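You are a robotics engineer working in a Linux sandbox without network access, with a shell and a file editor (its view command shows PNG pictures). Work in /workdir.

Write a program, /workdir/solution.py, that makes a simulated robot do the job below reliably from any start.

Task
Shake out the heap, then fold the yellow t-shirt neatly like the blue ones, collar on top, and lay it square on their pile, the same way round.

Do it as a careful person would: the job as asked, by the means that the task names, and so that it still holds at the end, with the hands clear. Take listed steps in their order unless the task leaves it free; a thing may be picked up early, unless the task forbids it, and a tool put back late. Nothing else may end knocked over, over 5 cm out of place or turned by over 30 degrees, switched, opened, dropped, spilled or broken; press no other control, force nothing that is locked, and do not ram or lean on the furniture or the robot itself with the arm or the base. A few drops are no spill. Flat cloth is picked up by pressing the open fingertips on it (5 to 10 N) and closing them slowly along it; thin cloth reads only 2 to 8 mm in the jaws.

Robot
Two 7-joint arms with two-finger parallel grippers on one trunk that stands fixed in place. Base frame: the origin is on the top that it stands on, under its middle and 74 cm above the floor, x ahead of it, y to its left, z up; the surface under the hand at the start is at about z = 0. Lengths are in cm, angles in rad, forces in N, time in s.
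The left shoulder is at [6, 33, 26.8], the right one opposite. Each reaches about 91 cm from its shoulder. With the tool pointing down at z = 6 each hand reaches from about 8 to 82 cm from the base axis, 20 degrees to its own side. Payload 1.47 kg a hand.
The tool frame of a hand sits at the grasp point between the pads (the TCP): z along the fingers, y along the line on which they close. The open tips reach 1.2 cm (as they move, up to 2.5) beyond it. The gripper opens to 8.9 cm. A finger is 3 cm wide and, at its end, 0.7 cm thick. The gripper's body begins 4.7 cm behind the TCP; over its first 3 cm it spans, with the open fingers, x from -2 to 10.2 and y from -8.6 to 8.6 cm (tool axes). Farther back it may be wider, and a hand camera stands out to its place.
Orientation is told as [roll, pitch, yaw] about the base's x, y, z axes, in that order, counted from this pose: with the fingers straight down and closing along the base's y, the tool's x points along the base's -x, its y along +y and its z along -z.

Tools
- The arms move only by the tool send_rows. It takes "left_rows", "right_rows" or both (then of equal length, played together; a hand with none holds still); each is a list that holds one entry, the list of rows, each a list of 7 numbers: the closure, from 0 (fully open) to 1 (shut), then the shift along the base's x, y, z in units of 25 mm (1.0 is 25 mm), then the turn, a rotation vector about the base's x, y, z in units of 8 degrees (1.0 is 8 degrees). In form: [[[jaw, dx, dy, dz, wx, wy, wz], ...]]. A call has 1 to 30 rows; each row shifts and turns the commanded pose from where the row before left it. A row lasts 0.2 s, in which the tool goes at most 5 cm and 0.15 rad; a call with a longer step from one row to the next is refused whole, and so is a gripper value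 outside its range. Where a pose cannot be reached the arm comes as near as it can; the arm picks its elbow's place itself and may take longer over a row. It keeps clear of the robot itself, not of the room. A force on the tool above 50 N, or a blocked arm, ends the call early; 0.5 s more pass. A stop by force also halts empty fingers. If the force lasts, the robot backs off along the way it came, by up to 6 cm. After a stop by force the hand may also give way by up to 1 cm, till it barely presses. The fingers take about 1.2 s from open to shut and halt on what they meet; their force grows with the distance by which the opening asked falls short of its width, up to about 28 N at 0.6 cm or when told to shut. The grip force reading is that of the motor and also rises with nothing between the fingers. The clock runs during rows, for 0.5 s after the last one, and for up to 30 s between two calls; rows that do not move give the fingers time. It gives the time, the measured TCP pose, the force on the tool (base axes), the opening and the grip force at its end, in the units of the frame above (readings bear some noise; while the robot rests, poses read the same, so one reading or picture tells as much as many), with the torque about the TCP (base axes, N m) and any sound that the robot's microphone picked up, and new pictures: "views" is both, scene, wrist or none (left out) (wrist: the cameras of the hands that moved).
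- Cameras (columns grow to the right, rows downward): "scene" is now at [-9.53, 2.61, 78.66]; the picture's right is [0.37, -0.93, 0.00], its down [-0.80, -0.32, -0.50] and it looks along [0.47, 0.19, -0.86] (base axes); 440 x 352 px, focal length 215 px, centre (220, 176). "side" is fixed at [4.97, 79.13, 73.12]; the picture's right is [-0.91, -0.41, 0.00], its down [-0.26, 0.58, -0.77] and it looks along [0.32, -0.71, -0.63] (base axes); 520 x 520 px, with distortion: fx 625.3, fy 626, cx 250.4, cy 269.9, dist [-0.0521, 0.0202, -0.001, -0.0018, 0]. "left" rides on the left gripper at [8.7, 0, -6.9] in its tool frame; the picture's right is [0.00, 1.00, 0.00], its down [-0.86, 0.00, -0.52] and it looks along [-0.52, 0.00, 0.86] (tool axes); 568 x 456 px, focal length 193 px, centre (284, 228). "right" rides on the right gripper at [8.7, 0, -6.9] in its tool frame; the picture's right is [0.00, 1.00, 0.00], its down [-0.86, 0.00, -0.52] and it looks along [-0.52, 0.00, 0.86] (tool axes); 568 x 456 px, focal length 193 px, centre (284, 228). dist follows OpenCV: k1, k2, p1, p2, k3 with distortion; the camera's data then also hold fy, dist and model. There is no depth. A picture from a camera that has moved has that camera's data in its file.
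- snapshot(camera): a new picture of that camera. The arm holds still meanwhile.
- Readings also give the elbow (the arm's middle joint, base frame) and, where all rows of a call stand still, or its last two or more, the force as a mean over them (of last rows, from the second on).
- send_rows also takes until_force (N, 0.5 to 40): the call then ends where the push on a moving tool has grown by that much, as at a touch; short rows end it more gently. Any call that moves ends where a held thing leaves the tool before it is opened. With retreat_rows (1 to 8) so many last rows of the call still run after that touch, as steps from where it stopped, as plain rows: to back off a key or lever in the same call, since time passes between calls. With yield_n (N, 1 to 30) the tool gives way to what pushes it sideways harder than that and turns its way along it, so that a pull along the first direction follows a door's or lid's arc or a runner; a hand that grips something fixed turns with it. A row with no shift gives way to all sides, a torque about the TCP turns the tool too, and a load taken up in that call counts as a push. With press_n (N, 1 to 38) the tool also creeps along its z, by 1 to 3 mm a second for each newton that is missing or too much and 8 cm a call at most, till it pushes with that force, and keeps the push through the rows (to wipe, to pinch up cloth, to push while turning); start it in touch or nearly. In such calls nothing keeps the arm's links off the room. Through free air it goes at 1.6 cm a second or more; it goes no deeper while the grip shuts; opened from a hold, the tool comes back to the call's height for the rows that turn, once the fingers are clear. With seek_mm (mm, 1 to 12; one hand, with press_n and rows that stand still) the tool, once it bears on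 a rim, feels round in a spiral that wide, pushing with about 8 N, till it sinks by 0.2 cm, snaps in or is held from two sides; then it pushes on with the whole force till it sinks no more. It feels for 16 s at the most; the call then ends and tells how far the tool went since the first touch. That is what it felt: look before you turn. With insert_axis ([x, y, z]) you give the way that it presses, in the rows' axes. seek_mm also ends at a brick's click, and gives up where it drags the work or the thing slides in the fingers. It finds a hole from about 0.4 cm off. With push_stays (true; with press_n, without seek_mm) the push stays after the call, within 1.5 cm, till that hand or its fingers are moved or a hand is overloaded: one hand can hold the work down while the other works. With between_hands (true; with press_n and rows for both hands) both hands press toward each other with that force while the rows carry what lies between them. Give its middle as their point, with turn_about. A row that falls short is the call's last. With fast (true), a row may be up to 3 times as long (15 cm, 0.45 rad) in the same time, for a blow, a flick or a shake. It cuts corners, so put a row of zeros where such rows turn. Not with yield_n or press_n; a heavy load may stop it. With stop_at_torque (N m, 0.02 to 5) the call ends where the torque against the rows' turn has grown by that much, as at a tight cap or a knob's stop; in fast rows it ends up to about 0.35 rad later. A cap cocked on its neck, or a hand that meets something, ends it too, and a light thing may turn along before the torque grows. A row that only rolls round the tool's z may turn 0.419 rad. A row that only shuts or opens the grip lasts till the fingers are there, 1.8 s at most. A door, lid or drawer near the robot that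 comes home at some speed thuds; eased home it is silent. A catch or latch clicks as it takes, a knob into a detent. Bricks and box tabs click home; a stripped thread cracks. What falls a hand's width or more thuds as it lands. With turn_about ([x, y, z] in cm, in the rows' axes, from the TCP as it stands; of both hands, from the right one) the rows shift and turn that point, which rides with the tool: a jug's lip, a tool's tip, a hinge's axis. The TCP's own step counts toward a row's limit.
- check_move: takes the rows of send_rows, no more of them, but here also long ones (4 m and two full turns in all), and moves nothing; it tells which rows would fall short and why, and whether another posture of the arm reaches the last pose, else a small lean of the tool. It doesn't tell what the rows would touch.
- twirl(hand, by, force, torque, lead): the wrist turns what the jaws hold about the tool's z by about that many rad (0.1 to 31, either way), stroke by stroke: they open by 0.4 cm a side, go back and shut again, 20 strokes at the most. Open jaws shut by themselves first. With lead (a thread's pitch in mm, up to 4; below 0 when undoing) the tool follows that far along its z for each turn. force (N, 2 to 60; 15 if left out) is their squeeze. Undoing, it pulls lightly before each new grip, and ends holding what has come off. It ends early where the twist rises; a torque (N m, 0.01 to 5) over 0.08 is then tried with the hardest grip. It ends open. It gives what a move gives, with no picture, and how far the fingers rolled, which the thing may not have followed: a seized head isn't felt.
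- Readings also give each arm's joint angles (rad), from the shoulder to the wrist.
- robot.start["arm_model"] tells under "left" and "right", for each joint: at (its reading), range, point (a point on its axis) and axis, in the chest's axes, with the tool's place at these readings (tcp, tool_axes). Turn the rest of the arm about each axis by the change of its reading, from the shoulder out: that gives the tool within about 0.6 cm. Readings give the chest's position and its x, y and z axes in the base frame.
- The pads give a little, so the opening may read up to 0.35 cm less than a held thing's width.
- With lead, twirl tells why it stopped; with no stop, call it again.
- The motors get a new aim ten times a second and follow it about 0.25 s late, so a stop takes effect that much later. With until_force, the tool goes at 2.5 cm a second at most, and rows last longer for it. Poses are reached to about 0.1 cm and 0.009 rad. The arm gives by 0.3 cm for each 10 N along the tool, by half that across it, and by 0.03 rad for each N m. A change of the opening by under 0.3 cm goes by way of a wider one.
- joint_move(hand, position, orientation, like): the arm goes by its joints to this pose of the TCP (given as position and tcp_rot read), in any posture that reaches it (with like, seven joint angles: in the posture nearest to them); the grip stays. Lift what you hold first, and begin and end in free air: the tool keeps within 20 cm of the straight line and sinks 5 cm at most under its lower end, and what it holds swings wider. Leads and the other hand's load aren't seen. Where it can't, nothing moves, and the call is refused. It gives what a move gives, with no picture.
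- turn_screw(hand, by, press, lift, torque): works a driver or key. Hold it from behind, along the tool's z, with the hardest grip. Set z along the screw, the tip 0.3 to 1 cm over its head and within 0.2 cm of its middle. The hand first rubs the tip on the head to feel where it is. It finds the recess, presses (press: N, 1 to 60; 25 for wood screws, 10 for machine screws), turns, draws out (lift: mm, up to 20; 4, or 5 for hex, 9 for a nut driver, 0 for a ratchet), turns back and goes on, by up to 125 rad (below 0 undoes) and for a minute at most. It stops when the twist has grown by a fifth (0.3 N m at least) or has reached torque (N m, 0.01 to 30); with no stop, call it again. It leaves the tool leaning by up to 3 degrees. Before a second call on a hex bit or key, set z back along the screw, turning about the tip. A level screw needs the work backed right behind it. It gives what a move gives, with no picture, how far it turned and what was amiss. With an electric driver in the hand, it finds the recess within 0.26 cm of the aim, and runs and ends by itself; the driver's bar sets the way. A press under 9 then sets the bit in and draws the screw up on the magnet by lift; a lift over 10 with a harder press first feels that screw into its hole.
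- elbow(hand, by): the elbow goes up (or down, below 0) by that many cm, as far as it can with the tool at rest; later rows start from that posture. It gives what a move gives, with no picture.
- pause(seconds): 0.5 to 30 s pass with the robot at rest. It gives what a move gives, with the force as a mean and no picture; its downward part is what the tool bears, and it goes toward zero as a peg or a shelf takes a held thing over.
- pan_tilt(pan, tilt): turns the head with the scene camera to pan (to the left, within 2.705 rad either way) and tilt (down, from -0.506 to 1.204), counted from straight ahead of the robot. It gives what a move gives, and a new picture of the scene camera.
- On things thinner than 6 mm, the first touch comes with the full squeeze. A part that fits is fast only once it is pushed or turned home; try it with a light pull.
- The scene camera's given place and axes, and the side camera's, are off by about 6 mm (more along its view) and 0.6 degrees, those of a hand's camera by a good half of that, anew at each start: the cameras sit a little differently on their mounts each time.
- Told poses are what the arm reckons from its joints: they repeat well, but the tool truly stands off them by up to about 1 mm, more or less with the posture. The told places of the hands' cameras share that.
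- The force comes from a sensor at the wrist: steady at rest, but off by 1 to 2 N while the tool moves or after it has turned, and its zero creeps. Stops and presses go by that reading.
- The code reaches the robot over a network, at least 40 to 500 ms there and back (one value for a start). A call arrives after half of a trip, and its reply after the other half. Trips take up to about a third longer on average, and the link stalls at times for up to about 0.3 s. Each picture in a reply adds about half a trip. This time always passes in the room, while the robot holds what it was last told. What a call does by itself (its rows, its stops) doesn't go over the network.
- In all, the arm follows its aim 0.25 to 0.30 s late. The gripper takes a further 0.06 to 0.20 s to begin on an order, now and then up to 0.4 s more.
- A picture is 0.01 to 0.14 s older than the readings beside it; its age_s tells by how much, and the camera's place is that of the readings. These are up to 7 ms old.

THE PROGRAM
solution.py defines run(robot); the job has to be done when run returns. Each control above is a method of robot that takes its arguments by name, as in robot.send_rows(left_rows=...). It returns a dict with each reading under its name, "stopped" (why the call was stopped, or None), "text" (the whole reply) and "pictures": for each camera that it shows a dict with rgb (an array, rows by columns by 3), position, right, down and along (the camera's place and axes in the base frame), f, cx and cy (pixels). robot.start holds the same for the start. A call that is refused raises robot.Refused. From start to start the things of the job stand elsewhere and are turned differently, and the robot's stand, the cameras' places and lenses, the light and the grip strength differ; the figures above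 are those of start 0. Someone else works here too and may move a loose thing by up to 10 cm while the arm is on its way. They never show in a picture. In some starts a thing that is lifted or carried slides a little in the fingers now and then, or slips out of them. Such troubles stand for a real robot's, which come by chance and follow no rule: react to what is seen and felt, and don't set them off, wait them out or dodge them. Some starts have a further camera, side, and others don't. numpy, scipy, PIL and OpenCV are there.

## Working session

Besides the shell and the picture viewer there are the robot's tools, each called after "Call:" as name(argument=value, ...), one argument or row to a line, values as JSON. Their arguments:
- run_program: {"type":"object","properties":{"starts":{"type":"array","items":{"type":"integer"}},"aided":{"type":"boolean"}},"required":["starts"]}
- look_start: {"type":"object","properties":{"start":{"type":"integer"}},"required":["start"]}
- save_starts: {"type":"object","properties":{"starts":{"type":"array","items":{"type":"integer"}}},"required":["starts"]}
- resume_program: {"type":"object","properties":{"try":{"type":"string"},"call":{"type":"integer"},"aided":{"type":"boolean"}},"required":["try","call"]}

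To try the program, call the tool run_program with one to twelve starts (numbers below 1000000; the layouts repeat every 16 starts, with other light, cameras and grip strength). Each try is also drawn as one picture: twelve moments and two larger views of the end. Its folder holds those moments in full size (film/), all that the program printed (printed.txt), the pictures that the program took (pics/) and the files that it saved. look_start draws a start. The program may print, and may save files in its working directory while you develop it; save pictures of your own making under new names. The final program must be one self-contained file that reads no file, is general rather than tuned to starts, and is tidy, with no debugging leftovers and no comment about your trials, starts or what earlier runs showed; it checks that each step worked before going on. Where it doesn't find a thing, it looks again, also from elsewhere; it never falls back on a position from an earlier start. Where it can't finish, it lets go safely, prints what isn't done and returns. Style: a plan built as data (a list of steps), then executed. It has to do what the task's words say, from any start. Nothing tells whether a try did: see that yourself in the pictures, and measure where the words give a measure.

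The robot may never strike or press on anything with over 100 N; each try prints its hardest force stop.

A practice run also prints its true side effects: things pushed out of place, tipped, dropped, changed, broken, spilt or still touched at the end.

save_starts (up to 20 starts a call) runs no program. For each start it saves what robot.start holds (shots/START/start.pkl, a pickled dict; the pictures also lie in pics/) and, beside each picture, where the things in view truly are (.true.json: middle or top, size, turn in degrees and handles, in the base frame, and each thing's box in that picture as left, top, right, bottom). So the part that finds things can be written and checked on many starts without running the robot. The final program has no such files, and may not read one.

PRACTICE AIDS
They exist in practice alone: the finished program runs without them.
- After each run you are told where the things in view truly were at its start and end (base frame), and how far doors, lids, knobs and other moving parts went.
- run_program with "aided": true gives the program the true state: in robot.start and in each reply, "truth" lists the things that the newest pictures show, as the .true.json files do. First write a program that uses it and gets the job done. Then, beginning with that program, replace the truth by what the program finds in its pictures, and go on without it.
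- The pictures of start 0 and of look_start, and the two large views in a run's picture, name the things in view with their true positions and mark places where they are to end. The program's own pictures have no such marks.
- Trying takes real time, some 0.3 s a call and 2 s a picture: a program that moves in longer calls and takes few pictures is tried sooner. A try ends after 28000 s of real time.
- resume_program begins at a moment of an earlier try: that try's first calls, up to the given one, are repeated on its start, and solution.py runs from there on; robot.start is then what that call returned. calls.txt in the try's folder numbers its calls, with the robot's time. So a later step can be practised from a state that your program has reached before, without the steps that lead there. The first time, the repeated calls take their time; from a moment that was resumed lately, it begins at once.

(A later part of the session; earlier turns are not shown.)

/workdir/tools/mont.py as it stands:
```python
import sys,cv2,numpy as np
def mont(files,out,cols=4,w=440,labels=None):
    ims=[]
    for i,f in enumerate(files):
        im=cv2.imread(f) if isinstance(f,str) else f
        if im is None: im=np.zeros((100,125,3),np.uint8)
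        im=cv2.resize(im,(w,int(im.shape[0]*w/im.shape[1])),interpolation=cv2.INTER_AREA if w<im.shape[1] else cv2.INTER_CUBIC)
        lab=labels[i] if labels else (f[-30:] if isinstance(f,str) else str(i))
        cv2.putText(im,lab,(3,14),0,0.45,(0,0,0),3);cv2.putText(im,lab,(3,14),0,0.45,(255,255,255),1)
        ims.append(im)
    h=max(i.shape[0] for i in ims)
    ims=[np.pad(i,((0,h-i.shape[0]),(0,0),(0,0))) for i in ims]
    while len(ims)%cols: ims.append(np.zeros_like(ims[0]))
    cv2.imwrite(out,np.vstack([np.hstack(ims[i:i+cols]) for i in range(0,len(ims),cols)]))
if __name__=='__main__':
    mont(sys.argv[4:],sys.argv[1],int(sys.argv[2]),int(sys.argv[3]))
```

```bash
cd /workdir && cat src/fold.py src/plan.py src/var.py src/tail.py src/dev.py tools/dev.sh
```

```text
# ---------------------------------------------------------------- the steps: folding

Flap = namedtuple("Flap", "along out fold pull")
FLAP_BITE = 2.4


def see_frame(job):
    """Looks at the shirt, and keeps the frame of its body on it."""
    shirt = job.see_shirt(job.frame.centre)
    job.frame, job.framed = job.framed.follow(job.frame, shirt), shirt


def flaps_out(job, side):
    """What is still to be turned over on one side, by the hand that takes it when both do: the sleeve, the hem's corner."""
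    frame, half = job.frame, job.table.folded.width / 2
    near, far = HANDS[::side]
    flaps = {}
    stations = np.linspace(-0.4, -0.1, 13) * frame.length
    outs = np.array([job.shirt.edge(frame, along=u, side=side, band=1.5) for u in stations])
    if outs.max() > half + 4.0:
        room = read(job.table.room, frame.place(stations, side * (outs + 0.5)))
        best = np.argmin(0.5 * abs(stations + frame.length / 4) - outs + 4.0 * np.maximum(2.2 - room, 0.0))
        flaps[near] = Flap(stations[best], outs[best] - FLAP_BITE, half + 0.2, 0.0)
    along, aside = frame.local(job.shirt.outline)
    corner = np.argmax(along + 1.5 * side * aside)
    if side * aside[corner] > half + 2.5:
        flaps[far] = Flap(along[corner] - 2.0, side * aside[corner] - FLAP_BITE, half - V["hem_over"], min(frame.length / 2 - along[corner], 2.2))
    return flaps


def turn_flaps(job, side, flaps):
    """Takes the shirt's edge at each flap and lays it over toward the middle."""
    frame, arms = job.frame, job.arms
    inward = -side * across(frame.axis)
    for hand in HANDS:
        if hand not in flaps:
            arms.travel({hand: job.parked(hand, frame.centre)})
    grips, paths = {}, {}
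    for hand, flap in flaps.items():
        spot, radius = frame.place(flap.along, side * flap.out), max(flap.out - flap.fold, 2.0)
        grips[hand] = job.grip(hand, spot, inward, heading(inward), [(at(spot + 2 * radius * inward, 2.0), 0.0)])
        trace("flap", side, np.round(flap, 1), hand, round(grips[hand].yaw, 2))
        paths[hand] = [Pose(at(spot + share * (radius * inward + flap.pull / 2 * frame.axis), z), grips[hand].yaw, 1.0)
                       for share, z in ((0.35, 0.6 * radius + 0.5), (1.0, 0.85 * radius + 0.7), (1.7, 0.5 * radius + 1.2), (2.0, 1.7))]
    job.pinch(grips)
    job.carry([{h: path[i] for h, path in paths.items()} for i in range(4)], step=2.0)
    job.stroke_out(dict.fromkeys(flaps, inward), 1.6)


def fold_side(job, side):
    """Folds one side onto the back: with both hands if they reach, else the sleeve first and then the hem."""
    half = job.table.folded.width / 2
    for turns_left in (3, 2, 1, 0):
        see_frame(job)
        trace("side", side, fmt(job.frame), profile(job))
        keep("side", job.view, [], job.shirt, [corners(Box(job.frame.centre, job.frame.angle, job.frame.length, 2 * half))])
        flaps = flaps_out(job, side)
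        if not flaps or not turns_left:
            break
        spots = {h: job.frame.place(flap.along, side * flap.out) for h, flap in flaps.items()}
        if len(flaps) < 2 or max(from_shoulder(h, spot) for h, spot in spots.items()) > EASY_REACH - 1.0:
            first = next(iter(flaps))
            flaps = {"left" if side > 0 or from_shoulder("right", spots[first]) > 72.0 else "right": flaps[first]}
        turn_flaps(job, side, flaps)
    edges = [job.shirt.edge(job.frame, along=u, side=side, band=0.4) for u in np.linspace(-0.38, 0.44, 15) * job.frame.length]
    flaw = job.worst("side", {"the folded side sticks out": (max(edges) - half) / 1.3,
                              "the side is folded in too far": (half - min(edges)) / 2.8}, 0.12)
    if flaw:
        raise start_anew(job, flaw, NEAR_RIGHT)


def fold_right_side(job):
    fold_side(job, -1)


def fold_left_side(job):
    fold_side(job, 1)


def end_grips(job, frame, bite, later):
    """Grips for both hands at the near end of a frame, the cameras turned away from each other."""
    grips = {}
    for hand in HANDS:
        aside = SIDE[hand] * GRIP_SPREAD
        spot = frame.place(bite - job.shirt.edge(frame, aside=aside, side=-1, band=1.0), aside)
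        grips[hand] = job.grip(hand, spot, frame.axis, frame.angle, later(hand), camera=frame.angle + SIDE[hand] * math.pi / 2)
    return grips


def fold_across(job):
    """Both hands lay the collar end over onto the hem."""
    see_frame(job)
    frame = job.frame
    grips = end_grips(job, frame, V["end_bite"], lambda h: [(at(frame.place(frame.length / 2 - 5.0, SIDE[h] * GRIP_SPREAD), 2.0), 0.0)])
    keep("strip", job.view, [g.spot for g in grips.values()], job.shirt, [corners(frame)])
    job.pinch(grips)
    fold = V["over"] / 2 + 0.3
    radii = {h: fold - frame.local(job.arms.pose[h].p[:2])[0] - 1.0 for h in HANDS}
    job.carry([{h: Pose(at(frame.place(fold + share * radii[h], SIDE[h] * (GRIP_SPREAD + 0.2)), rise * radii[h] + 2.2), grips[h].yaw, 1.0)
                for h in HANDS} for share, rise in ((-0.7, 0.36), (0.0, 0.78), (0.7, 0.42), (1.0, 0.0))], step=3.0)
    job.stroke_out(dict.fromkeys(HANDS, frame.axis), 1.2, 3.5)
    job.packet = Box(frame.place(frame.length / 4), frame.angle, frame.length / 2, job.table.folded.width)


def see_packet(job):
    shirt = job.see_shirt(job.packet.centre, FOLDED_HEIGHT)
    job.packet = Box.around(shirt.outline, job.packet.angle)
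    trace("packet", fmt(job.packet), round(shirt.area / job.packet.length / job.packet.width, 3))
    keep("packet", job.view, [], shirt, [corners(job.packet)])


def packet_flaws(job, packet):
    """How the folded shirt in the last view differs from a neat one of the blue shirts' size."""
    shirt, folded = job.shirt, job.table.folded
    front = job.view.print_on(shirt)
    if area(front) < 25.0:
        return {"the front is not on top": math.inf}
    aside = packet.local(MAP_XY[front].mean(0))[1]
    plain = (Box(packet.place(-2.0), packet.angle, packet.length - 4.0, packet.width).mask()
             & ~within(packet.place(packet.length / 2 - 1.0), 9.5) & ~Box(packet.place(-packet.length / 2, aside), packet.angle, 12.0, 6.0).mask())
    return {"the folded shirt is too long or short": abs(packet.length - folded.length) / 1.8,
            "the folded shirt is too wide or narrow": abs(packet.width - folded.width) / 1.7,
            "the folded shirt is not square": (1.0 - shirt.area / packet.length / packet.width) / 0.105,
            "the collar is not in the middle": abs(aside) / 1.3,
            "the folded shirt is creased": job.view.creases(shirt, plain) / 16.0}


def check_packet(job):
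    """The folded shirt has to be smooth, square and as large as the blue ones, with its collar in the middle on top."""
    see_packet(job)
    flaw = job.worst("packet", packet_flaws(job, job.packet), 0.1)
    if flaw:
        raise start_anew(job, flaw)


# ---------------------------------------------------------------- the steps: the pile


def push(job, pushes, glide, turn):
    """Pushes the board along with the tips of the left hand's open fingers."""
    arms, board = job.arms, job.board
    way, offset, _ = pushes.contact(glide, turn)

    def stand(share, gap):
        centre, angle = pushes.moved(board.centre @ [1, 1j], board.angle, glide, turn, share)
        spot = centre + np.exp(1j * angle) * (offset - gap * way)
        return np.array([spot.real, spot.imag]), angle + np.angle(way)

    def strain(yaw_offset):
        """How badly the wrist, and the camera beside it, fit at the worst place on the way."""
        worst = 0.0
        for spot, ahead in (stand(share, 0.0) for share in np.linspace(0, 1, 7)):
            column = SHOULDER["left"] - spot
            squeeze = Pose(spot, ahead + yaw_offset, 0.0).girth(unit(column)) + COLUMN_RADIUS + 3.0 - np.linalg.norm(column)
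            worst = max(worst, abs(ahead + yaw_offset - bearing("left", spot)) + 0.2 * max(squeeze, 0.0))
        return worst

    spot, ahead = stand(0.0, 0.0)
    yaw_offset = min((wound("left", spot, ahead + flip) - ahead for flip in (0.0, math.pi)), key=strain)

    def pose(share, gap, z=-0.95):
        spot, ahead = stand(share, gap)
        return {"left": arms.skimming("left", Pose(at(spot, z), ahead + yaw_offset, 0.0, 0.1 * math.cos(yaw_offset)))}

    trace("push", np.round(glide, 1), round(turn, 2), np.round(offset, 1), round(strain(yaw_offset), 2))
    arms.travel(pose(0.0, 2.0, 10.0), height=15.0)
    if not arms.follow([pose(0.0, 2.0)], step=2.0, until_force=4.0):
        arms.follow([arms.shifted(["left"], [0.0, 0.0, 9.0])])
        return False
    return arms.follow([pose(share, 0.0) for share in np.linspace(0.0, 1.0, 2 + int(abs(glide) / 4))]
                       + [pose(1.0, 2.0, 0.0), pose(1.0, 2.0, 12.0)], step=2.0, touching=True)


def see_board(job, centre, about):
    (see_load if job.load else see_pile)(job, centre, about)


def lies_at(board, goal, near, straight):
    return np.linalg.norm(board.centre - goal.centre) < near and abs(wrap(board.angle - goal.angle)) < straight


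def move_board(job, goal, in_the_way=False):
    """Pushes the board, looking again after every push, till it lies at a goal."""
    pushes = Pushes(job.table, in_the_way)
    for count in range(9):
        if lies_at(job.board, goal, 1.6 + 0.15 * count, 0.09 + 0.01 * count):
            return
        step = pushes.first(job.board, goal)
        if step is None:
            break
        centre, angle = pushes.moved(job.board.centre @ [1, 1j], job.board.angle, *step, float(push(job, pushes, *step)))
        see_board(job, np.array([centre.real, centre.imag]), angle)
    if not lies_at(job.board, goal, 3.0, 0.2):
        raise Setback("the pile could not be pushed into place")


def fetch_pile(job):
    """The pile lies beyond the right hand's reach, so it is pushed up to the folded shirt."""
    table = job.table
    see_pile(job, job.board.centre, job.board.angle)
    if not job.pile_out and not lies_at(job.board, table.home, 3.2, 0.22):
        table.home = Box(job.board.centre, job.board.angle, table.home.length, table.home.width)
    job.pile_out = True
    station = table.choose_station(job.packet)
    trace("station", fmt(station))
    move_board(job, station, job.packet.mask())


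def load_pile(job):
    """Both hands take the folded edge and draw the shirt up onto the pile."""
    see_packet(job)
    packet, top = job.packet, job.top_shirt
    if not lies_at(job.board, job.table.choose_station(packet), 4.5, 0.3):
        raise Setback("the shirt and the pile no longer lie together", check_packet)
    turn, end = wrap(top.angle - packet.angle), V["load_end"] - packet.length / 2
    grips = end_grips(job, packet, 3.2, lambda h: [(at(top.place(end, SIDE[h] * GRIP_SPREAD), 7.0), turn)])
    job.pinch(grips)
    job.load = top
    job.carry([{h: Pose(at(top.place(along, SIDE[h] * (GRIP_SPREAD + 0.2)), PILE_TOP + rise), grips[h].yaw + turn, 1.0) for h in HANDS}
               for along, rise in ((17.0, 1.5), (14.0, 4.2), (6.0, 5.2), (-4.0, 3.2), (end, 1.7))], step=2.0)
    job.let_go(HANDS, 0.6)


def check_load(job):
    """The shirt has to be still neat, and its edges have to lie over those of the blue one."""
    folded = job.table.folded
    see_load(job, job.board.centre, job.board.angle)
    load = job.load.seen_from(job.top_shirt)
    trace("load", fmt(load))
    off = abs(load.centre + [0.7, 0.0]) + abs(np.array([load.length - folded.length, load.width - folded.width])) / 2
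    flaw = job.worst("packet", {**{k: v / 1.2 for k, v in packet_flaws(job, job.load).items()},
                                "the shirt lies off the pile": off.max() / 2.2, "the shirt lies askew": abs(load.angle) / 0.13}, 0.1)
    if flaw:
        raise start_anew(job, flaw)


def see_load(job, centre, about):
    """Looks at the pile with the yellow shirt on it, from another place too if glare hides a part of it."""
    height, home = PILE_TOP + FOLDED_HEIGHT, job.table.home
    for centre in [centre, *SEARCH[::-1]]:
        sights = []
        for back in (0.0, 0.0, -12.0, 12.0):
            view = job.look(centre, height=44.0, nod=0.12, back=back).at_height(height)
            shirt = view.shirt()
            if shirt is None:
                break
            if view.shows_whole(shirt) and np.linalg.norm(shirt.centre - centre) < 7.0:
                sights.append((view, shirt))
                if shirt.area > 0.83 * job.packet.length * job.packet.width:
                    break
            else:
                centre = shirt.centre
        if sights:
            job.view, job.shirt = max(sights, key=lambda sight: sight[1].area)
            job.load = Box.around(job.shirt.outline, about)
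            seen = find_board(job.view, job.shirt, height, about)
            job.board = Box(seen.place((seen.length - home.length) / 2), seen.angle, home.length, home.width)
            trace("loaded", fmt(seen), fmt(job.load))
            keep("load", job.view, [], job.shirt, [corners(job.board), corners(job.load)])
            return seen
    raise Setback("the pile is not to be seen")


def return_pile(job):
    """The pile is pushed back to where it lay."""
    if not lies_at(job.board, job.table.home, 1.6, 0.09):
        see_board(job, job.board.centre, job.board.angle)
        move_board(job, job.table.home)
    job.pile_out = False


def check_pile(job):
    """The shirt must not have slid off on the way."""
    seen, home = see_load(job, job.board.centre, job.board.angle), job.table.home
    if seen.length > home.length + 2.5 or seen.width > home.width + 3.0:
        raise start_anew(job, "the shirt has slid on the pile")


def make_room(job):
    """Before the shirt is spread anew, it is taken off the pile and the pile is put back."""
    if job.load:
        on_top = job.see_shirt(job.board.centre, PILE_TOP).mask & job.board.mask(-7.0)
        if on_top.any():
            spot, aside = MAP_XY[on_top].mean(0), job.table.site.place(job.table.site.length / 4)
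            hand = "right" if from_shoulder("right", spot) < 70.0 else "left"
            job.arms.travel({OTHER[hand]: job.parked(OTHER[hand], spot)})
            job.pinch({hand: job.grip(hand, spot, np.zeros(2), 0.0, [(at(aside, 14.0), 0.0)], strictness=0.0)}, PILE_TOP + 0.5)
            job.carry([{hand: job.arms.pose[hand].but(p=at(place, z))} for place, z in ((spot, 42.0), (aside, 42.0), (aside, 14.0))])
            job.put_down([hand])
        job.see_shirt(job.table.site.centre)
        job.load = None
    if job.pile_out:
        return_pile(job)


# ---------------------------------------------------------------- the plan

Step = namedtuple("Step", "name action after_setback")
MOST_SETBACKS, MOST_FRESH_STARTS = 40, 8

PLAN = [
    Step("look over the table", survey, AGAIN),
    Step("have the pile out of the way", make_room, AGAIN),
    Step("pick up the heap", pick_up, AGAIN),
    Step("shake it out", shake_out, ANEW),
    Step("take its lowest corner", take_lowest, ANEW),
    Step("lay it out corner to corner", lay_corner_to_corner, ANEW),
    Step("lay it out by the sleeves", lay_by_sleeves, ANEW),
    Step("lay it flat by the hem", lay_by_hem, ANEW),
    Step("see that it lies flat", check_flat, AGAIN),
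    Step("fold in the right side", fold_right_side, AGAIN),
    Step("fold in the left side", fold_left_side, AGAIN),
    Step("fold the collar end over", fold_across, ANEW),
    Step("see that it is folded neatly", check_packet, AGAIN),
    Step("bring the pile up to it", fetch_pile, AGAIN),
    Step("lay it on the pile", load_pile, ANEW),
    Step("see that it lies square on the pile", check_load, AGAIN),
    Step("put the pile back", return_pile, AGAIN),
    Step("see that it still lies on the pile", check_pile, AGAIN),
]


def recover(job, step, way):
    """Brings the hands into a safe state and tells with which step to go on. A hand that still holds the shirt up
    goes on to shake it out."""
    arms = job.arms
    holding = [hand for hand in (job.holder, OTHER[job.holder]) if arms.holds(hand)]
    if step.action is take_lowest and way == AGAIN:
        way = ANEW
    if way == ANEW and holding and not job.pile_out and step.action not in (shake_out, fold_across):
        job.holder, job.handovers, job.lays = holding[0], max(job.handovers, 1), 0
        free = OTHER[job.holder]
        arms.follow([arms.shifted([free], jaw=0.3)], touching=True)
        arms.travel({free: job.parked(free, hanging_place(job)[0])})
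        return shake_out
    job.put_down(HANDS)
    if way == ANEW:
        return start_anew(job, "").go_to
    return step.action if way == AGAIN else way


def give_up(job):
    """Lets go, and puts the pile back if it is away."""
    for action in (lambda: job.put_down(HANDS), lambda: job.pile_out and return_pile(job)):
        try:
            action()
        except (Setback, job.robot.Refused) as trouble:
            print(f"while stopping: {trouble}")


def run(robot):
    job, actions = Job(robot), [step.action for step in PLAN]
    index, counts = 0, Counter()
    index = resume(job, index)
    while index < len(PLAN) and counts[Setback] <= MOST_SETBACKS and counts[shake_out] <= 2 * MOST_FRESH_STARTS:
        step = PLAN[index]
        counts[step.action] += 1
        checkpoint(job, index, step.name)
        try:
            go_to = step.action(job)
        except (Setback, robot.Refused) as trouble:
            print(f"{step.name}: {trouble}")
            trace("SETBACK", step.name, trouble)
            counts[Setback] += 1
            try:
                go_to = recover(job, step, getattr(trouble, "go_to", None) or step.after_setback)
            except (Setback, robot.Refused) as worse:
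                print(f"could not recover: {worse}")
                trace("SETBACK in recovery", worse)
                go_to = make_room if step.after_setback == ANEW else step.action
        index = actions.index(go_to) if go_to else index + 1
    if index < len(PLAN):
        give_up(job)
        print("not done: " + "; ".join(step.name for step in PLAN[index:]))
DEFAULT={'sleeve_end':26.0,'sleeve_bite':2.2,'sleeve_drop':10.0,'hem_bite':2.4,'hem_z':None,'hem_way':0.0,'hem_over':1.2,'end_bite':3.0,'over':2.0,'load_end':2.0}
_A={'hem_z':0.6}; _B={'hem_z':1.1}; _C={'hem_z':0.7,'hem_way':0.5}; _E={'end_bite':3.8}
BY_START={0:{**_A,**_E},1:{**_B},2:{**_C,**_E},5:{**_E},6:{**_A},7:{**_B,**_E},8:{**_C},9:{**_A,**_E},10:{},11:{**_B,**_E},14:{**_C},15:{**_E}}
_run=run
def run(robot):
    try: _run(robot)
    except Exception as e:
        import traceback; trace('FAIL',repr(e),traceback.format_exc()[-500:])
import time as _time, pickle as _pickle, os as _os
_T0=_time.time(); _LOG=open('log.txt','w'); _N=[0]; _TRUTH=[None]; _K=[0]
def trace(*a):
    print(*a,file=_LOG); _LOG.flush()
def fmt(b): return f'<{b.centre[0]:.1f} {b.centre[1]:.1f} {math.degrees(b.angle):.1f}deg {b.length:.1f}x{b.width:.1f}>'
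_f=lambda v:' '.join(f'{x:.1f}' for x in v)
LIMIT=3300
def trace_reply(r):
    _N[0]+=1
    if _time.time()-_T0>LIMIT: raise TimeoutError('dev limit')
    trace(f"  #{_N[0]} r{_time.time()-_T0:.0f} t{r['time_s']}",r['stopped'] or '',*[f"{h[0].upper()}[{_f(r[h+'_position'])}] F[{_f(r[h+'_contact_force'])}] o{r[h+'_opening']} j7 {r[h+'_joint angles'][6]:.1f} ez{r[h+'_elbow'][2]:.0f}" for h in('left','right')])
def trace_truth(r):
    _N[0]+=1; _TRUTH[0]=r.get('truth')
    for t in r.get('truth') or []:
        if t['name']=='yellow t-shirt': trace('       T',*['['+_f(c)+']' for c in t['own_corners']],'n['+_f(t['neck'])+']',t['lies_open'],t['top_z'])
        if t['name'] in('pile board','folded blue t-shirt'): trace('       B',t['name'][:4],_f(t['centre']),t['yaw']+90)
def xy_to_cells(xy):
    xy=np.asarray(xy,float); return np.stack([(Y_LEFT-xy[...,1])/CELL,(X_TOP-xy[...,0])/CELL],-1)
def corners(b): return [b.place(i*b.length/2,j*b.width/2) for i,j in((1,1),(1,-1),(-1,-1),(-1,1))]
def keep(tag,view,marks=(),shape=None,lines=(),extra=None):
    _K[0]+=1
    im=np.clip(view.rgb[...,::-1],0,255).astype(np.uint8); im[~view.seen]//=3
    if extra is not None: im[extra]=(255,0,255)
    im=cv2.resize(im,None,fx=2,fy=2,interpolation=cv2.INTER_CUBIC)
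    px=lambda p:np.rint(xy_to_cells(np.asarray(p)[...,:2])*2+0.5).astype(np.int32)
    if shape is not None: im[tuple(px(shape.outline[::3])[:,::-1].T)]=(255,0,255)
    for l in lines: cv2.polylines(im,[px(l)],True,(255,255,0),1)
    for m in marks: cv2.drawMarker(im,tuple(map(int,px(m))),(0,0,255),0,11,2)
    if shape is not None:
        a=px(shape.centre); w,h=(160,160) if tag in('pile','load','packet') else (250,240)
        im=np.pad(im,((300,300),(300,300),(0,0)))[a[1]+300-h:a[1]+300+h,a[0]+300-w:a[0]+300+w]
    cv2.imwrite(f'v{_K[0]:03d}_{tag}.jpg',im)
    _pickle.dump((view.picture,_TRUTH[0]),open(f'v{_K[0]:03d}_{tag}.pkl','wb'))
def remarks(r): return ' | '.join(l for l in r['text'].split('\n') if ': [' not in l and not l.startswith(('left_','right_','time','chest')))[:260]
def profile(job):
    f=job.frame
    return ' | '.join(' '.join(f'{job.shirt.edge(f,along=(s-0.5)*f.length,side=sd,band=0.4):.1f}' for s in np.arange(0.1,0.96,0.105)) for sd in(1,-1))
def _plain(x):
    if isinstance(x,Box): return ('Box',[float(v) for v in x.centre],float(x.angle),float(x.length),float(x.width))
    if isinstance(x,Bar): return ('Bar',[float(v) for v in x.middle],float(x.angle),float(x.width))
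    if isinstance(x,np.ndarray): return ('arr',x.tolist())
    return x
def _unplain(x):
    if isinstance(x,tuple) and x[0]=='Box': return Box(*x[1:])
    if isinstance(x,tuple) and x[0]=='Bar': b=Bar.__new__(Bar); b.middle,b.angle,b.width=np.array(x[1]),x[2],x[3]; return b
    if isinstance(x,tuple) and x[0]=='arr': return np.array(x[1])
    return x
def checkpoint(job,index,name):
    if name==V.get('stop'): raise TimeoutError('dev stop')
    trace(f'STEP {name} @{_N[0]} r{_time.time()-_T0:.0f}')
    if job.table is None: return
    t=job.table
    s={'name':name,'job':{k:_plain(v) for k,v in vars(job).items() if k not in('robot','arms','table','view','shirt','framed')},'centre':job.shirt.centre.tolist() if job.shirt else [40,15],
       'table':(t.wall,np.packbits(t.clutter).tobytes(),_plain(t.home),_plain(t.folded)),'V':V.get('id'),'at':job.arms.reply['left_position']+job.arms.reply['right_position']}
    _pickle.dump(s,open(f'state{_N[0]:03d}.pkl','wb'))
STATES=None
V={}
VARIANTS=[{}]
BY_START={}
KNOWN={}
def resume(job,index):
    r=job.robot.start
    vid=int(round(sum(r['right_position'][:2])*100+r['pictures'].get('right',{'f':0})['f']*100))
    vid=KNOWN.get(vid,vid)
    if STATES and r.get('time_s',0)>0 or STATES and 'time_s' not in r:
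        import zlib,base64
        states=_pickle.loads(zlib.decompress(base64.b64decode(STATES)))
        here=np.array(list(r['left_position'])+list(r['right_position']))
        s=min(states,key=lambda s:np.abs(np.array(s['at'])-here).sum())
        for k,v in s['job'].items(): setattr(job,k,_unplain(v))
        w,c,h,f=s['table']; job.arms.wall=w; job.arms.adopt('left',job.arms.pose['left'].jaw)
        job.table=Table(w,np.unpackbits(np.frombuffer(c,np.uint8)).reshape(MAP_SHAPE)>0,_unplain(h),_unplain(f))
        job.shirt=Shape(within(s['centre'],5)); _N[0]=s['call']; vid=s.get('variant',0)
        if job.frame is not None: job.framed=job.see_shirt(job.frame.centre)
        index=[p.name for p in PLAN].index(s.get('step') or s['name'])
    V.update(DEFAULT); V.update(BY_START.get(vid) or VARIANTS[vid%len(VARIANTS)]); V['id']=vid; trace('VARIANT',V,_time.strftime('%H:%M:%S'))
    return index
#!/bin/bash
cd /workdir; tools/build.sh src/head.py src/arms.py src/pics.py src/table.py src/job.py src/fold.py src/plan.py src/dev.py src/known.py src/var.py "$@" src/tail.py
```

```bash
cd /workdir && ls runs | tail -14; cat tools/log.sh; for s in 0 9 10 14 15 11 1; do echo "== $s"; W=260 tools/log.sh 027 $s 'JUDGE packet|^packet|^load|SETBACK' | grep -v '^off' | head -24; done
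```

```text
026_start7
026_start9
027_start0
027_start1
027_start10
027_start11
027_start14
027_start15
027_start2
027_start5
027_start6
027_start7
027_start8
027_start9
#!/bin/bash
# log.sh RUN START [pattern]
grep -v '^  #\|^       [TB]' /workdir/runs/$1_start$2/log.txt | grep -E "${3:-.}" | cut -c1-${W:-200}
== 0
packet <58.3 27.9 -5.3deg 24.5x21.1> 0.929
JUDGE packet 0 {'t is too long or short': 0.07, ' is too wide or narrow': 0.21, 'ed shirt is not square': 0.67, 'r is not in the middle': 0.1, 'olded shirt is creased': 0.22}
packet <58.3 27.9 -4.8deg 24.4x21.2> 0.926
loaded <31.4 32.4 -5.0deg 27.4x23.3> <29.8 32.3 -6.8deg 24.2x21.7>
load <-0.9 -0.1 -1.6deg 24.2x21.7>
JUDGE packet 0 {'t is too long or short': 0.17, ' is too wide or narrow': 0.12, 'ed shirt is not square': 0.36, 'r is not in the middle': 0.01, 'olded shirt is creased': 0.05, 'hirt lies off the pile': 0.19, 'the shirt lies askew': 0.21}
loaded <31.4 32.4 -5.0deg 27.4x23.3> <29.8 32.3 -6.5deg 24.2x21.7>
loaded <15.3 93.4 12.4deg 27.2x23.4> <13.7 93.0 10.7deg 24.3x21.6>
loaded <15.3 93.4 12.4deg 27.2x23.3> <13.7 93.0 10.6deg 24.3x21.6>
== 9
SETBACK lay it flat by the hem the shirt lies with its front up
SETBACK see that it lies flat the shirt lies with its front up
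packet <57.7 9.8 -1.5deg 22.6x20.6> 0.937
JUDGE packet 0 {'t is too long or short': 0.91, ' is too wide or narrow': 0.35, 'ed shirt is not square': 0.6, 'r is not in the middle': 0.07, 'olded shirt is creased': 0.2}
packet <57.6 9.7 -1.5deg 22.4x20.5> 0.945
loaded <31.9 10.5 0.0deg 25.8x22.5> <30.9 10.2 0.0deg 23.8x20.5>
load <0.2 -0.2 0.0deg 23.8x20.5>
JUDGE packet 0 {'t is too long or short': 0.21, ' is too wide or narrow': 0.32, 'ed shirt is not square': 0.37, 'r is not in the middle': 0.27, 'olded shirt is creased': 0.22, 'hirt lies off the pile': 0.53, 'the shirt lies askew': 0.0}
loaded <31.9 10.5 0.0deg 25.8x22.5> <30.9 10.2 0.0deg 23.8x20.5>
loaded <36.1 68.7 -3.5deg 25.9x22.9> <35.2 68.1 -3.1deg 24.1x20.4>
loaded <12.8 73.6 -18.4deg 26.0x23.0> <11.7 73.2 -17.3deg 24.1x20.5>
loaded <12.8 73.7 -18.4deg 26.0x22.9> <11.8 73.3 -17.0deg 23.9x20.6>
== 10
SETBACK see that it lies flat the shirt is creased
packet <58.8 7.2 -6.8deg 24.2x21.2> 0.912
JUDGE packet 0 {'t is too long or short': 0.12, ' is too wide or narrow': 0.03, 'ed shirt is not square': 0.84, 'r is not in the middle': 0.34, 'olded shirt is creased': 0.5}
packet <58.8 7.5 -6.7deg 24.3x21.1> 0.912
loaded <31.5 10.8 -6.9deg 27.2x23.0> <29.9 11.0 -8.9deg 23.8x21.2>
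load <-1.0 -0.0 -0.8deg 23.8x21.2>
JUDGE packet 0 {'t is too long or short': 0.11, ' is too wide or narrow': 0.02, 'ed shirt is not square': 0.59, 'r is not in the middle': 0.18, 'olded shirt is creased': 0.36, 'hirt lies off the pile': 0.21, 'the shirt lies askew': 0.1}
loaded <31.5 10.9 -7.0deg 27.2x22.9> <29.8 11.2 -7.1deg 23.9x21.1>
loaded <37.6 53.3 -9.8deg 27.9x25.1> <36.7 55.5 -11.5deg 24.0x21.0>
loaded <15.6 63.2 -27.1deg 27.7x25.1> <15.2 65.8 -27.1deg 24.1x20.8>
loaded <15.5 63.2 -27.0deg 27.7x24.9> <15.3 65.8 -27.0deg 24.0x20.6>
== 14
SETBACK fold in the right side the left arm fell short
packet <58.6 13.6 -0.0deg 22.8x21.8> 0.945
JUDGE packet 0 {'t is too long or short': 0.79, ' is too wide or narrow': 0.27, 'ed shirt is not square': 0.53, 'r is not in the middle': 0.22, 'olded shirt is creased': 0.31}
packet <58.6 13.6 -0.0deg 22.8x21.8> 0.945
loaded <32.2 14.1 -0.0deg 26.0x22.8> <31.1 13.9 -0.0deg 23.8x21.2>
load <-0.1 -0.0 0.0deg 23.8x21.2>
JUDGE packet 0 {'t is too long or short': 0.19, ' is too wide or narrow': 0.02, 'ed shirt is not square': 0.2, 'r is not in the middle': 0.23, 'olded shirt is creased': 0.4, 'hirt lies off the pile': 0.36, 'the shirt lies askew': 0.0}
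loaded <32.2 14.1 -0.0deg 26.0x22.8> <31.1 13.9 -0.0deg 23.8x21.2>
loaded <33.4 64.7 -3.8deg 26.4x22.8> <32.2 64.4 -2.9deg 24.0x21.5>
loaded <19.5 66.5 -10.8deg 26.3x22.9> <18.3 66.5 -11.0deg 24.0x21.6>
loaded <19.5 66.6 -11.3deg 26.4x22.9> <18.3 66.5 -11.3deg 24.1x21.6>
== 15
SETBACK see that it lies flat the shirt is creased
SETBACK see that it lies flat the shirt is creased
SETBACK see that it lies flat the shirt is creased
packet <58.8 28.3 -4.6deg 24.0x20.5> 0.905
JUDGE packet 0 {'t is too long or short': 0.1, ' is too wide or narrow': 0.35, 'ed shirt is not square': 0.9, 'r is not in the middle': 0.03, 'olded shirt is creased': 0.38}
packet <58.8 28.3 -4.6deg 23.9x20.5> 0.908
loaded <32.9 32.2 -4.6deg 27.1x22.7> <31.1 31.7 -6.2deg 23.7x21.1>
load <-0.6 -0.3 -1.0deg 23.7x21.1>
JUDGE packet 0 {'t is too long or short': 0.2, ' is too wide or narrow': 0.04, 'ed shirt is not square': 0.6, 'r is not in the middle': 0.16, 'olded shirt is creased': 0.23, 'hirt lies off the pile': 0.13, 'the shirt lies askew': 0.14}
loaded <32.8 32.2 -4.4deg 27.0x22.7> <31.1 31.8 -6.0deg 23.7x21.1>
loaded <37.6 72.1 -11.1deg 27.1x22.8> <36.0 72.0 -13.5deg 23.7x21.2>
loaded <13.1 77.2 -11.3deg 27.1x22.7> <11.5 77.1 -13.5deg 23.7x21.3>
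loaded <13.2 77.2 -11.8deg 27.1x22.7> <11.6 77.1 -13.5deg 23.7x21.3>
== 11
SETBACK lay it out by the sleeves stopped in row 3 (right hand): the held thing left the tool; the commanded pose is now the measured one
SETBACK fold in the right side stopped in row 4 (right hand): the force on the tool passed its limit at 50 N (the readings are from after the stop); the commanded pose is now the measured one
packet <51.2 -5.4 -9.7deg 23.0x21.0> 0.93
JUDGE packet 0 {'t is too long or short': 0.71, ' is too wide or narrow': 0.13, 'ed shirt is not square': 0.67, 'r is not in the middle': 0.16, 'olded shirt is creased': 0.3}
packet <51.4 -5.3 -9.3deg 23.2x21.0> 0.922
SETBACK lay it on the pile stopped in row 3 (right hand): the force on the tool passed its limit at 50 N (the readings are from after the stop); the commanded pose is now the measured one
SETBACK lay it out by the sleeves the collar does not lie free
packet <51.6 -5.1 -13.1deg 23.9x19.8> 0.915
JUDGE packet 0 {'t is too long or short': 0.21, ' is too wide or narrow': 0.84, 'ed shirt is not square': 0.81, 'r is not in the middle': 0.24, 'olded shirt is creased': 1.04}
SETBACK see that it is folded neatly the folded shirt is creased
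SETBACK take its lowest corner the lowest corner cannot be taken
== 1
SETBACK lay it flat by the hem the shirt lies with its front up
SETBACK see that it lies flat the shirt lies with its front up
packet <57.5 12.1 4.3deg 23.9x21.7> 0.931
JUDGE packet 0 {'t is too long or short': 0.14, ' is too wide or narrow': 0.21, 'ed shirt is not square': 0.66, 'r is not in the middle': 0.78, 'olded shirt is creased': 1.11}
SETBACK see that it is folded neatly the folded shirt is creased
SETBACK take its lowest corner the lowest corner cannot be taken
SETBACK take its lowest corner the lowest corner cannot be taken
SETBACK lay it out by the sleeves the collar does not lie free
```

```bash
cd /workdir && timeout 100 python3 tools/sheet.py 027 'strip+,packet+,load+' 330 6 0,9,10,14,15 2>/dev/null; cat tools/sheet.py
```

```text
import sys,glob,re; sys.path.insert(0,'/workdir/tools')
from mont import mont
# sheet.py RUN 'pattern,pattern' width [starts]
run=sys.argv[1]; pats=sys.argv[2].split(','); w=int(sys.argv[3]); cols=int(sys.argv[4]) if len(sys.argv)>4 else len(pats)
ds=sorted(glob.glob(f'/workdir/runs/{run}_start*'),key=lambda d:int(d.split('start')[1]))
if len(sys.argv)>5: ds=[d for d in ds if d.split('start')[1] in sys.argv[5].split(',')]
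fs=[];ls=[]
for d in ds:
    for p in pats:
        every=p.endswith('+'); p=p.rstrip('+')
        g=sorted(glob.glob(f'{d}/v*{p}.jpg'))
        for f in (g if every else g[-1:] or ['none']): fs.append(f); ls.append(d.split('start')[1]+' '+f.split('/')[-1][1:-4])
mont(fs,'/workdir/view/a.png',cols,w,ls)
```

View /workdir/view/a.png

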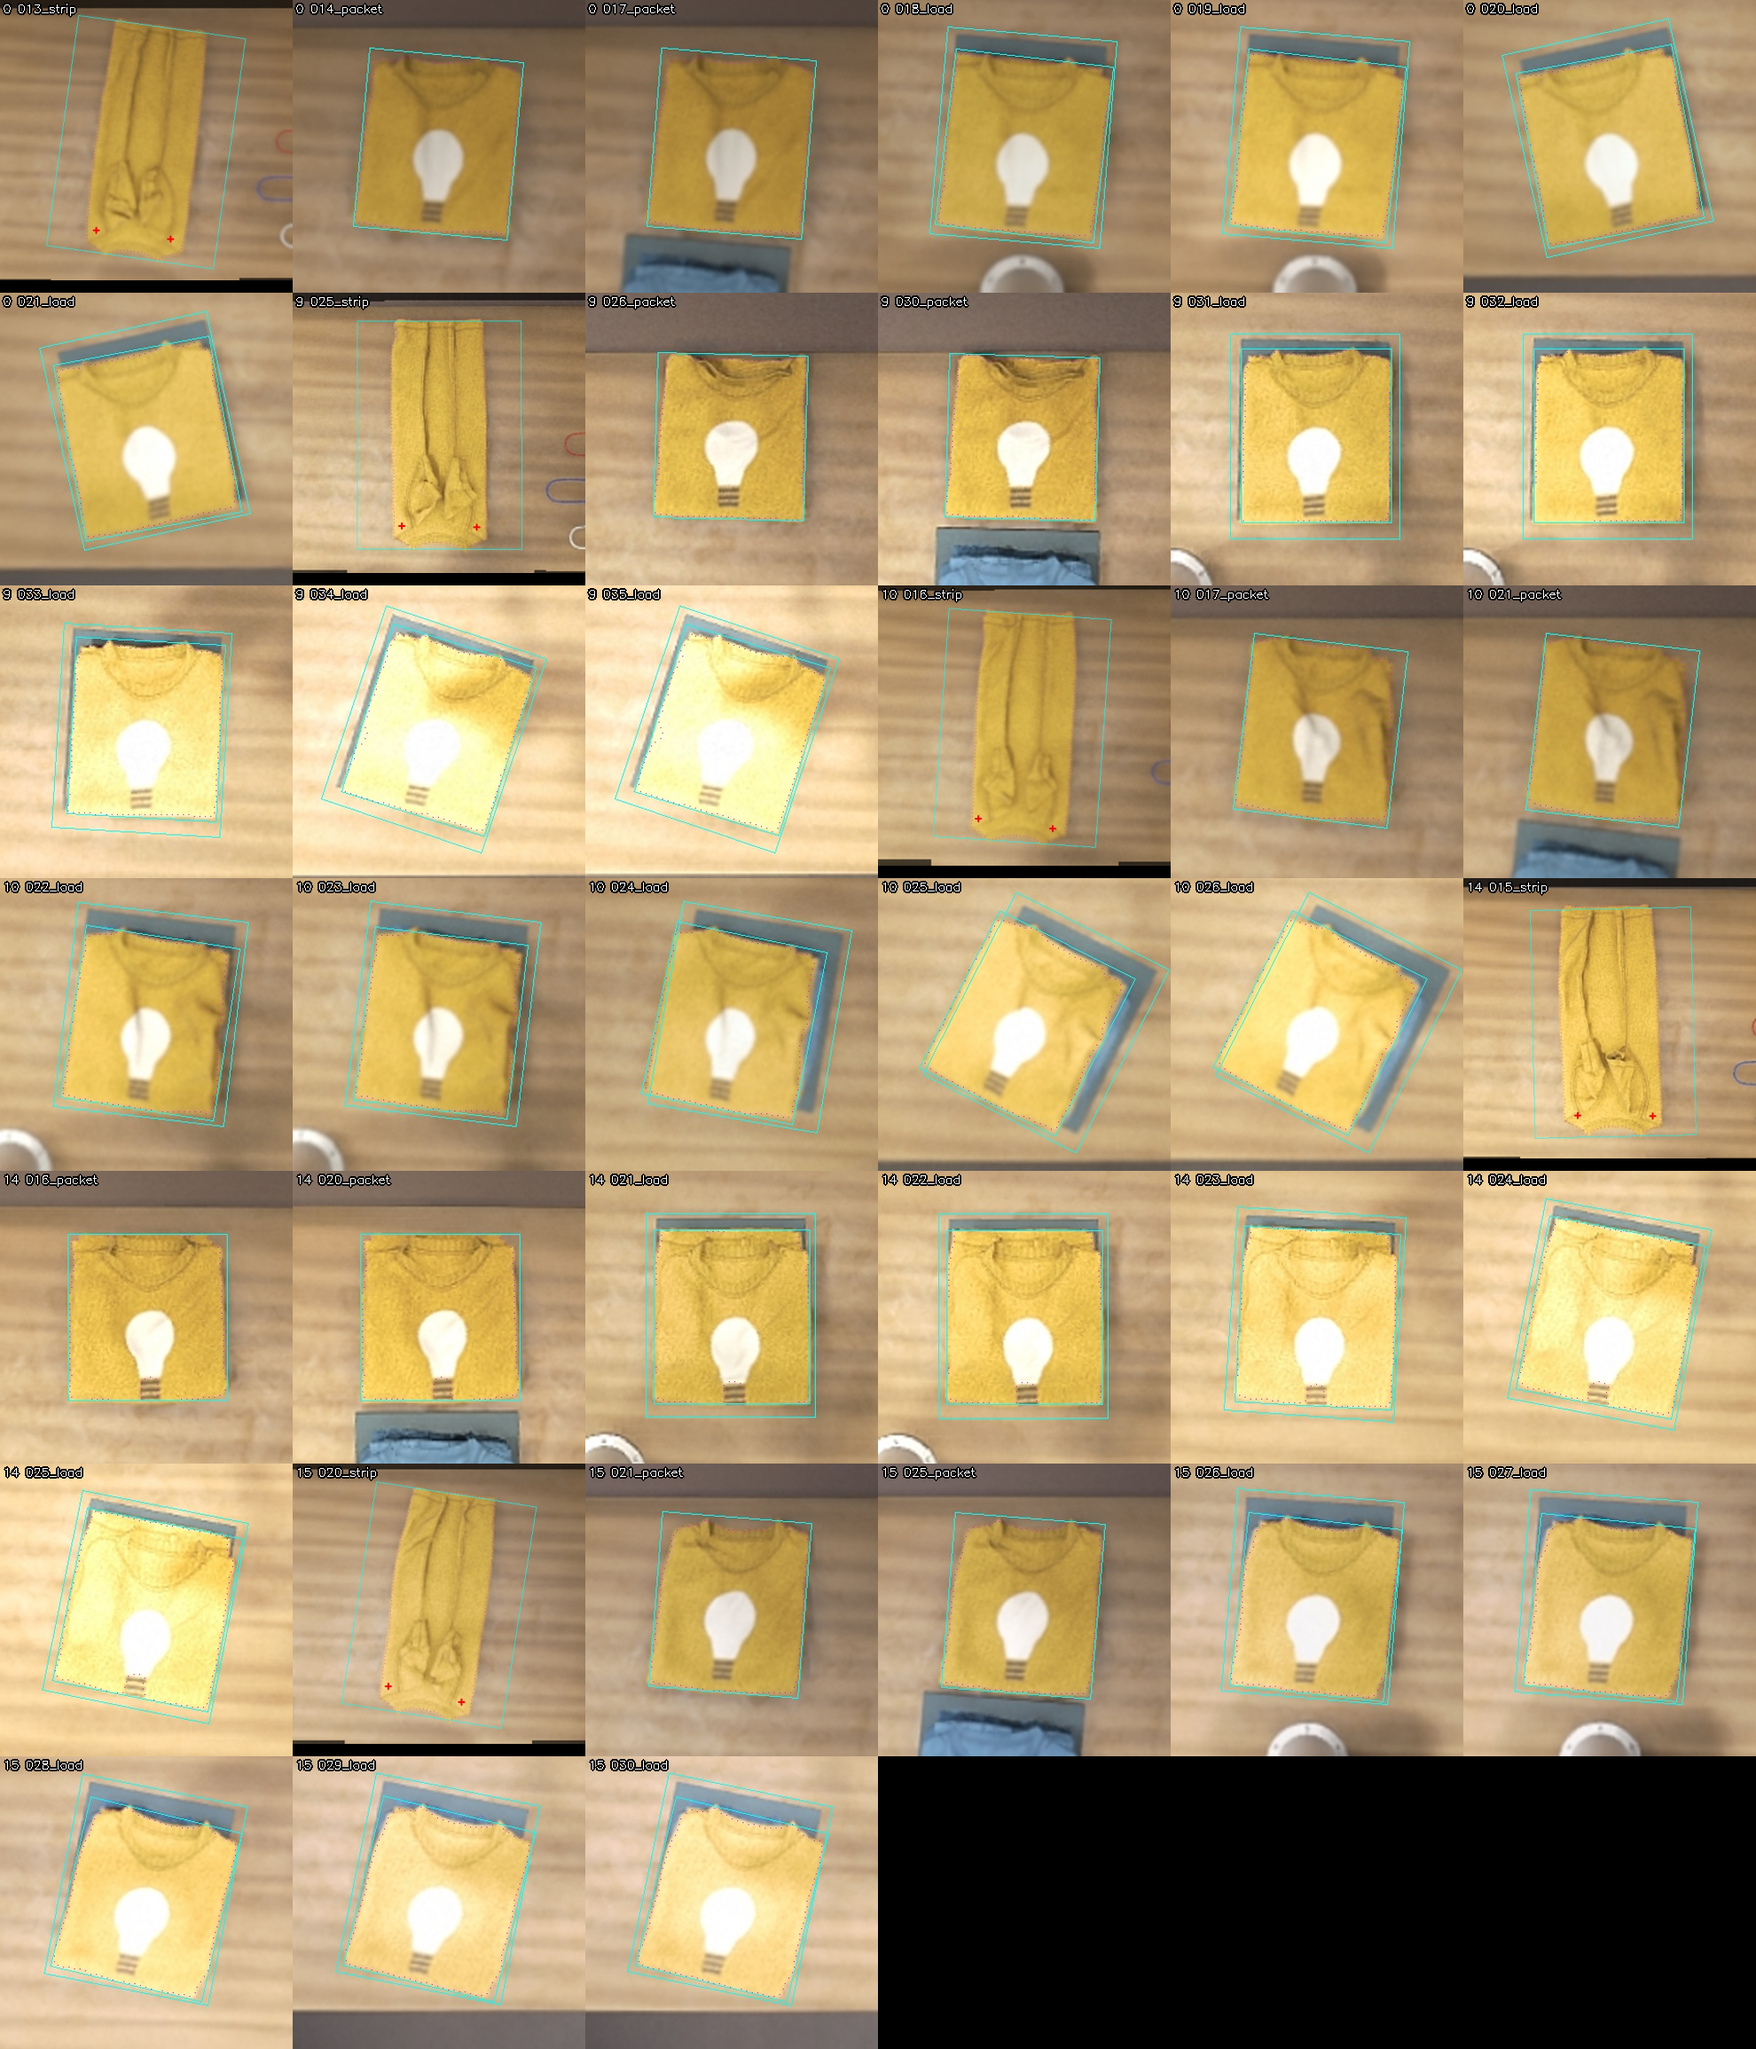

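```bash
cd /workdir && awk '/STEP put the pile back/,0' runs/027_start10/log.txt | cut -c1-210 | head -50; echo; for s in 0 9 14 15; do echo == $s; awk '/STEP put the pile back/,0' runs/027_start$s/log.txt | grep '^push '; done
```

```text
STEP put the pile back @157 r1531
  #158 r1532 t372.8  L[30.9 10.9 46.6] F[0.6 0.0 0.1] o8.89 j7 0.8 ez55 R[32.1 -30.9 40.7] F[0.8 -0.6 -0.5] o8.89 j7 0.9 ez53
       T [39.4 13.1 6.2] [39.4 6.9 5.9] [19.2 2.5 6.2] [29.0 18.7 5.9] n[41.1 9.9 5.8] 0.27 10.2
       B fold 30.0 11.2 4.0 -6.0
       B fold 31.3 10.9 1.9 -8.0
loaded <31.5 10.9 -7.0deg 27.2x22.9> <29.8 11.2 -7.1deg 23.9x21.1>
push plan 2.88 [  0.  +0.j   -0.2+45.4j -25.  +0.j ] [ 0.   -0.09 -0.25]
push (-0.2+45.4j) -0.09 (-0.1-13.2j) 2.1
  #160 r1535 t376.6  L[29.1 -4.4 12.7] F[0.0 0.1 -0.4] o8.89 j7 -0.6 ez56 R[32.1 -30.9 40.7] F[0.8 -0.7 -0.7] o8.89 j7 0.9 ez53
  #161 r1537 t381.6  L[29.2 -4.4 1.9] F[-0.2 0.2 0.6] o8.89 j7 -0.6 ez53 R[32.1 -31.0 40.7] F[0.6 -0.6 -0.2] o8.89 j7 0.9 ez53
  #162 r1575 t388.3  L[35.1 40.7 8.8] F[-0.2 0.2 0.2] o8.89 j7 -1.6 ez55 R[32.1 -30.9 40.7] F[0.7 -0.6 -0.1] o8.89 j7 0.9 ez53
  #163 r1576 t389.5  L[35.0 40.7 14.9] F[0.2 -0.1 0.0] o8.89 j7 -1.6 ez54 R[32.1 -30.9 40.7] F[0.7 -0.5 -0.1] o8.89 j7 0.9 ez53
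  #164 r1578 t393.1  L[38.1 55.7 46.7] F[1.1 0.3 -0.4] o8.89 j7 -0.5 ez56 R[32.0 -17.8 40.7] F[0.8 -0.6 -0.1] o8.89 j7 1.2 ez54
       T [46.3 57.0 6.2] [45.9 50.7 5.9] [25.5 47.4 6.2] [36.2 63.1 5.9] n[47.8 53.7 5.8] 0.27 10.2
       B fold 36.4 54.1 4.0 -8.0
       B fold 37.6 53.0 1.9 -10.0
loaded <37.6 53.3 -9.8deg 27.9x25.1> <36.7 55.5 -11.5deg 24.0x21.0>
push plan 1.5 [  0.+0.j -25.+3.j   0.+0.j] [ 0.   -0.29  0.  ]
push (-25+3j) -0.29 (15.5-2.8j) 1.25
  #166 r1580 t396.1  L[54.7 47.7 12.9] F[0.7 0.1 0.1] o8.89 j7 -0.5 ez53 R[32.0 -17.8 40.7] F[0.7 -0.9 -0.2] o8.89 j7 1.2 ez54
  #167 r1583 t401.1  L[54.6 47.6 1.9] F[0.1 -0.2 0.0] o8.89 j7 -0.6 ez50 R[32.0 -17.8 40.7] F[0.5 -0.7 0.0] o8.89 j7 1.2 ez54
  #168 r1606 t406.8  L[29.5 53.6 14.8] F[0.3 0.1 0.0] o8.89 j7 -0.8 ez55 R[32.0 -17.8 40.7] F[0.7 -0.7 0.0] o8.89 j7 1.2 ez54
  #169 r1608 t409.2  L[14.5 63.8 46.7] F[0.1 0.3 0.2] o8.89 j7 -0.9 ez53 R[32.0 -17.8 40.7] F[0.6 -0.6 -0.1] o8.89 j7 1.2 ez54
  #170 r1608 t410.8  L[14.5 63.8 46.7] F[0.3 0.0 0.2] o8.89 j7 -1.3 ez55 R[32.0 -17.8 40.7] F[0.7 -0.5 -0.2] o8.89 j7 1.2 ez54
elbow left 0.64
       T [24.8 64.4 6.2] [22.7 58.5 5.9] [2.1 61.2 6.2] [16.8 73.2 5.9] n[25.3 60.8 5.8] 0.27 10.2
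       B fold 14.5 64.5 4.0 -25.0
       B fold 15.6 64.2 1.9 -27.0
loaded <15.6 63.2 -27.1deg 27.7x25.1> <15.2 65.8 -27.1deg 24.1x20.8>
STEP see that it still lies on the pile @171 r1609
  #172 r1610 t412.1  L[15.2 63.3 46.6] F[-0.2 0.0 0.1] o8.89 j7 -1.3 ez55 R[32.0 -17.8 40.7] F[0.6 -0.6 0.0] o8.89 j7 1.2 ez54
       T [24.8 64.4 6.2] [22.7 58.5 5.9] [2.1 61.2 6.2] [16.8 73.2 5.9] n[25.3 60.8 5.8] 0.27 10.2
       B fold 14.5 64.5 4.0 -25.0
       B fold 15.6 64.2 1.9 -27.0
loaded <15.5 63.2 -27.0deg 27.7x24.9> <15.3 65.8 -27.0deg 24.0x20.6>

== 0
push plan 2.13 [  0.  +0.j  -12.5+62.8j   0.  +0.j ] [0.   0.31 0.  ]
push (-12.5+62.8j) 0.31 (2.8-13.1j) 1.97
== 9
push plan 3.03 [  0.  +0.j    2.9+58.8j -25.  +0.j ] [ 0.   -0.07 -0.25]
push (2.9+58.8j) -0.07 (-0.7-13j) 2.33
push plan 1.42 [  0. +0.j  -24.4+0.7j   0. +0.j ] [ 0.   -0.26  0.  ]
push (-24.4+0.7j) -0.26 (15.5-1.4j) 1.38
== 14
push plan 2.73 [  0.  +0.j   -0.2+50.8j -14.  +0.j ] [ 0.   -0.05 -0.14]
push (-0.2+50.8j) -0.05 (-0.1-13.1j) 2.25
push plan 1.2 [  0. +0.j -14.3-0.j   0. +0.j] [ 0.   -0.12  0.  ]
push (-14.3-0j) -0.12 (15.4-0.8j) 1.01
== 15
push plan 2.69 [  0.  +0.j   -0.6+40.5j -25.  +0.j ] [ 0.   -0.11  0.  ]
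push (-0.6+40.5j) -0.11 (-0.1-12.9j) 1.99
push plan 1.26 [  0. +0.j  -25.2+0.3j   0. +0.j ] [0. 0. 0.]
push (-25.2+0.3j) 0.0 (15.3-0.1j) 1.27
```

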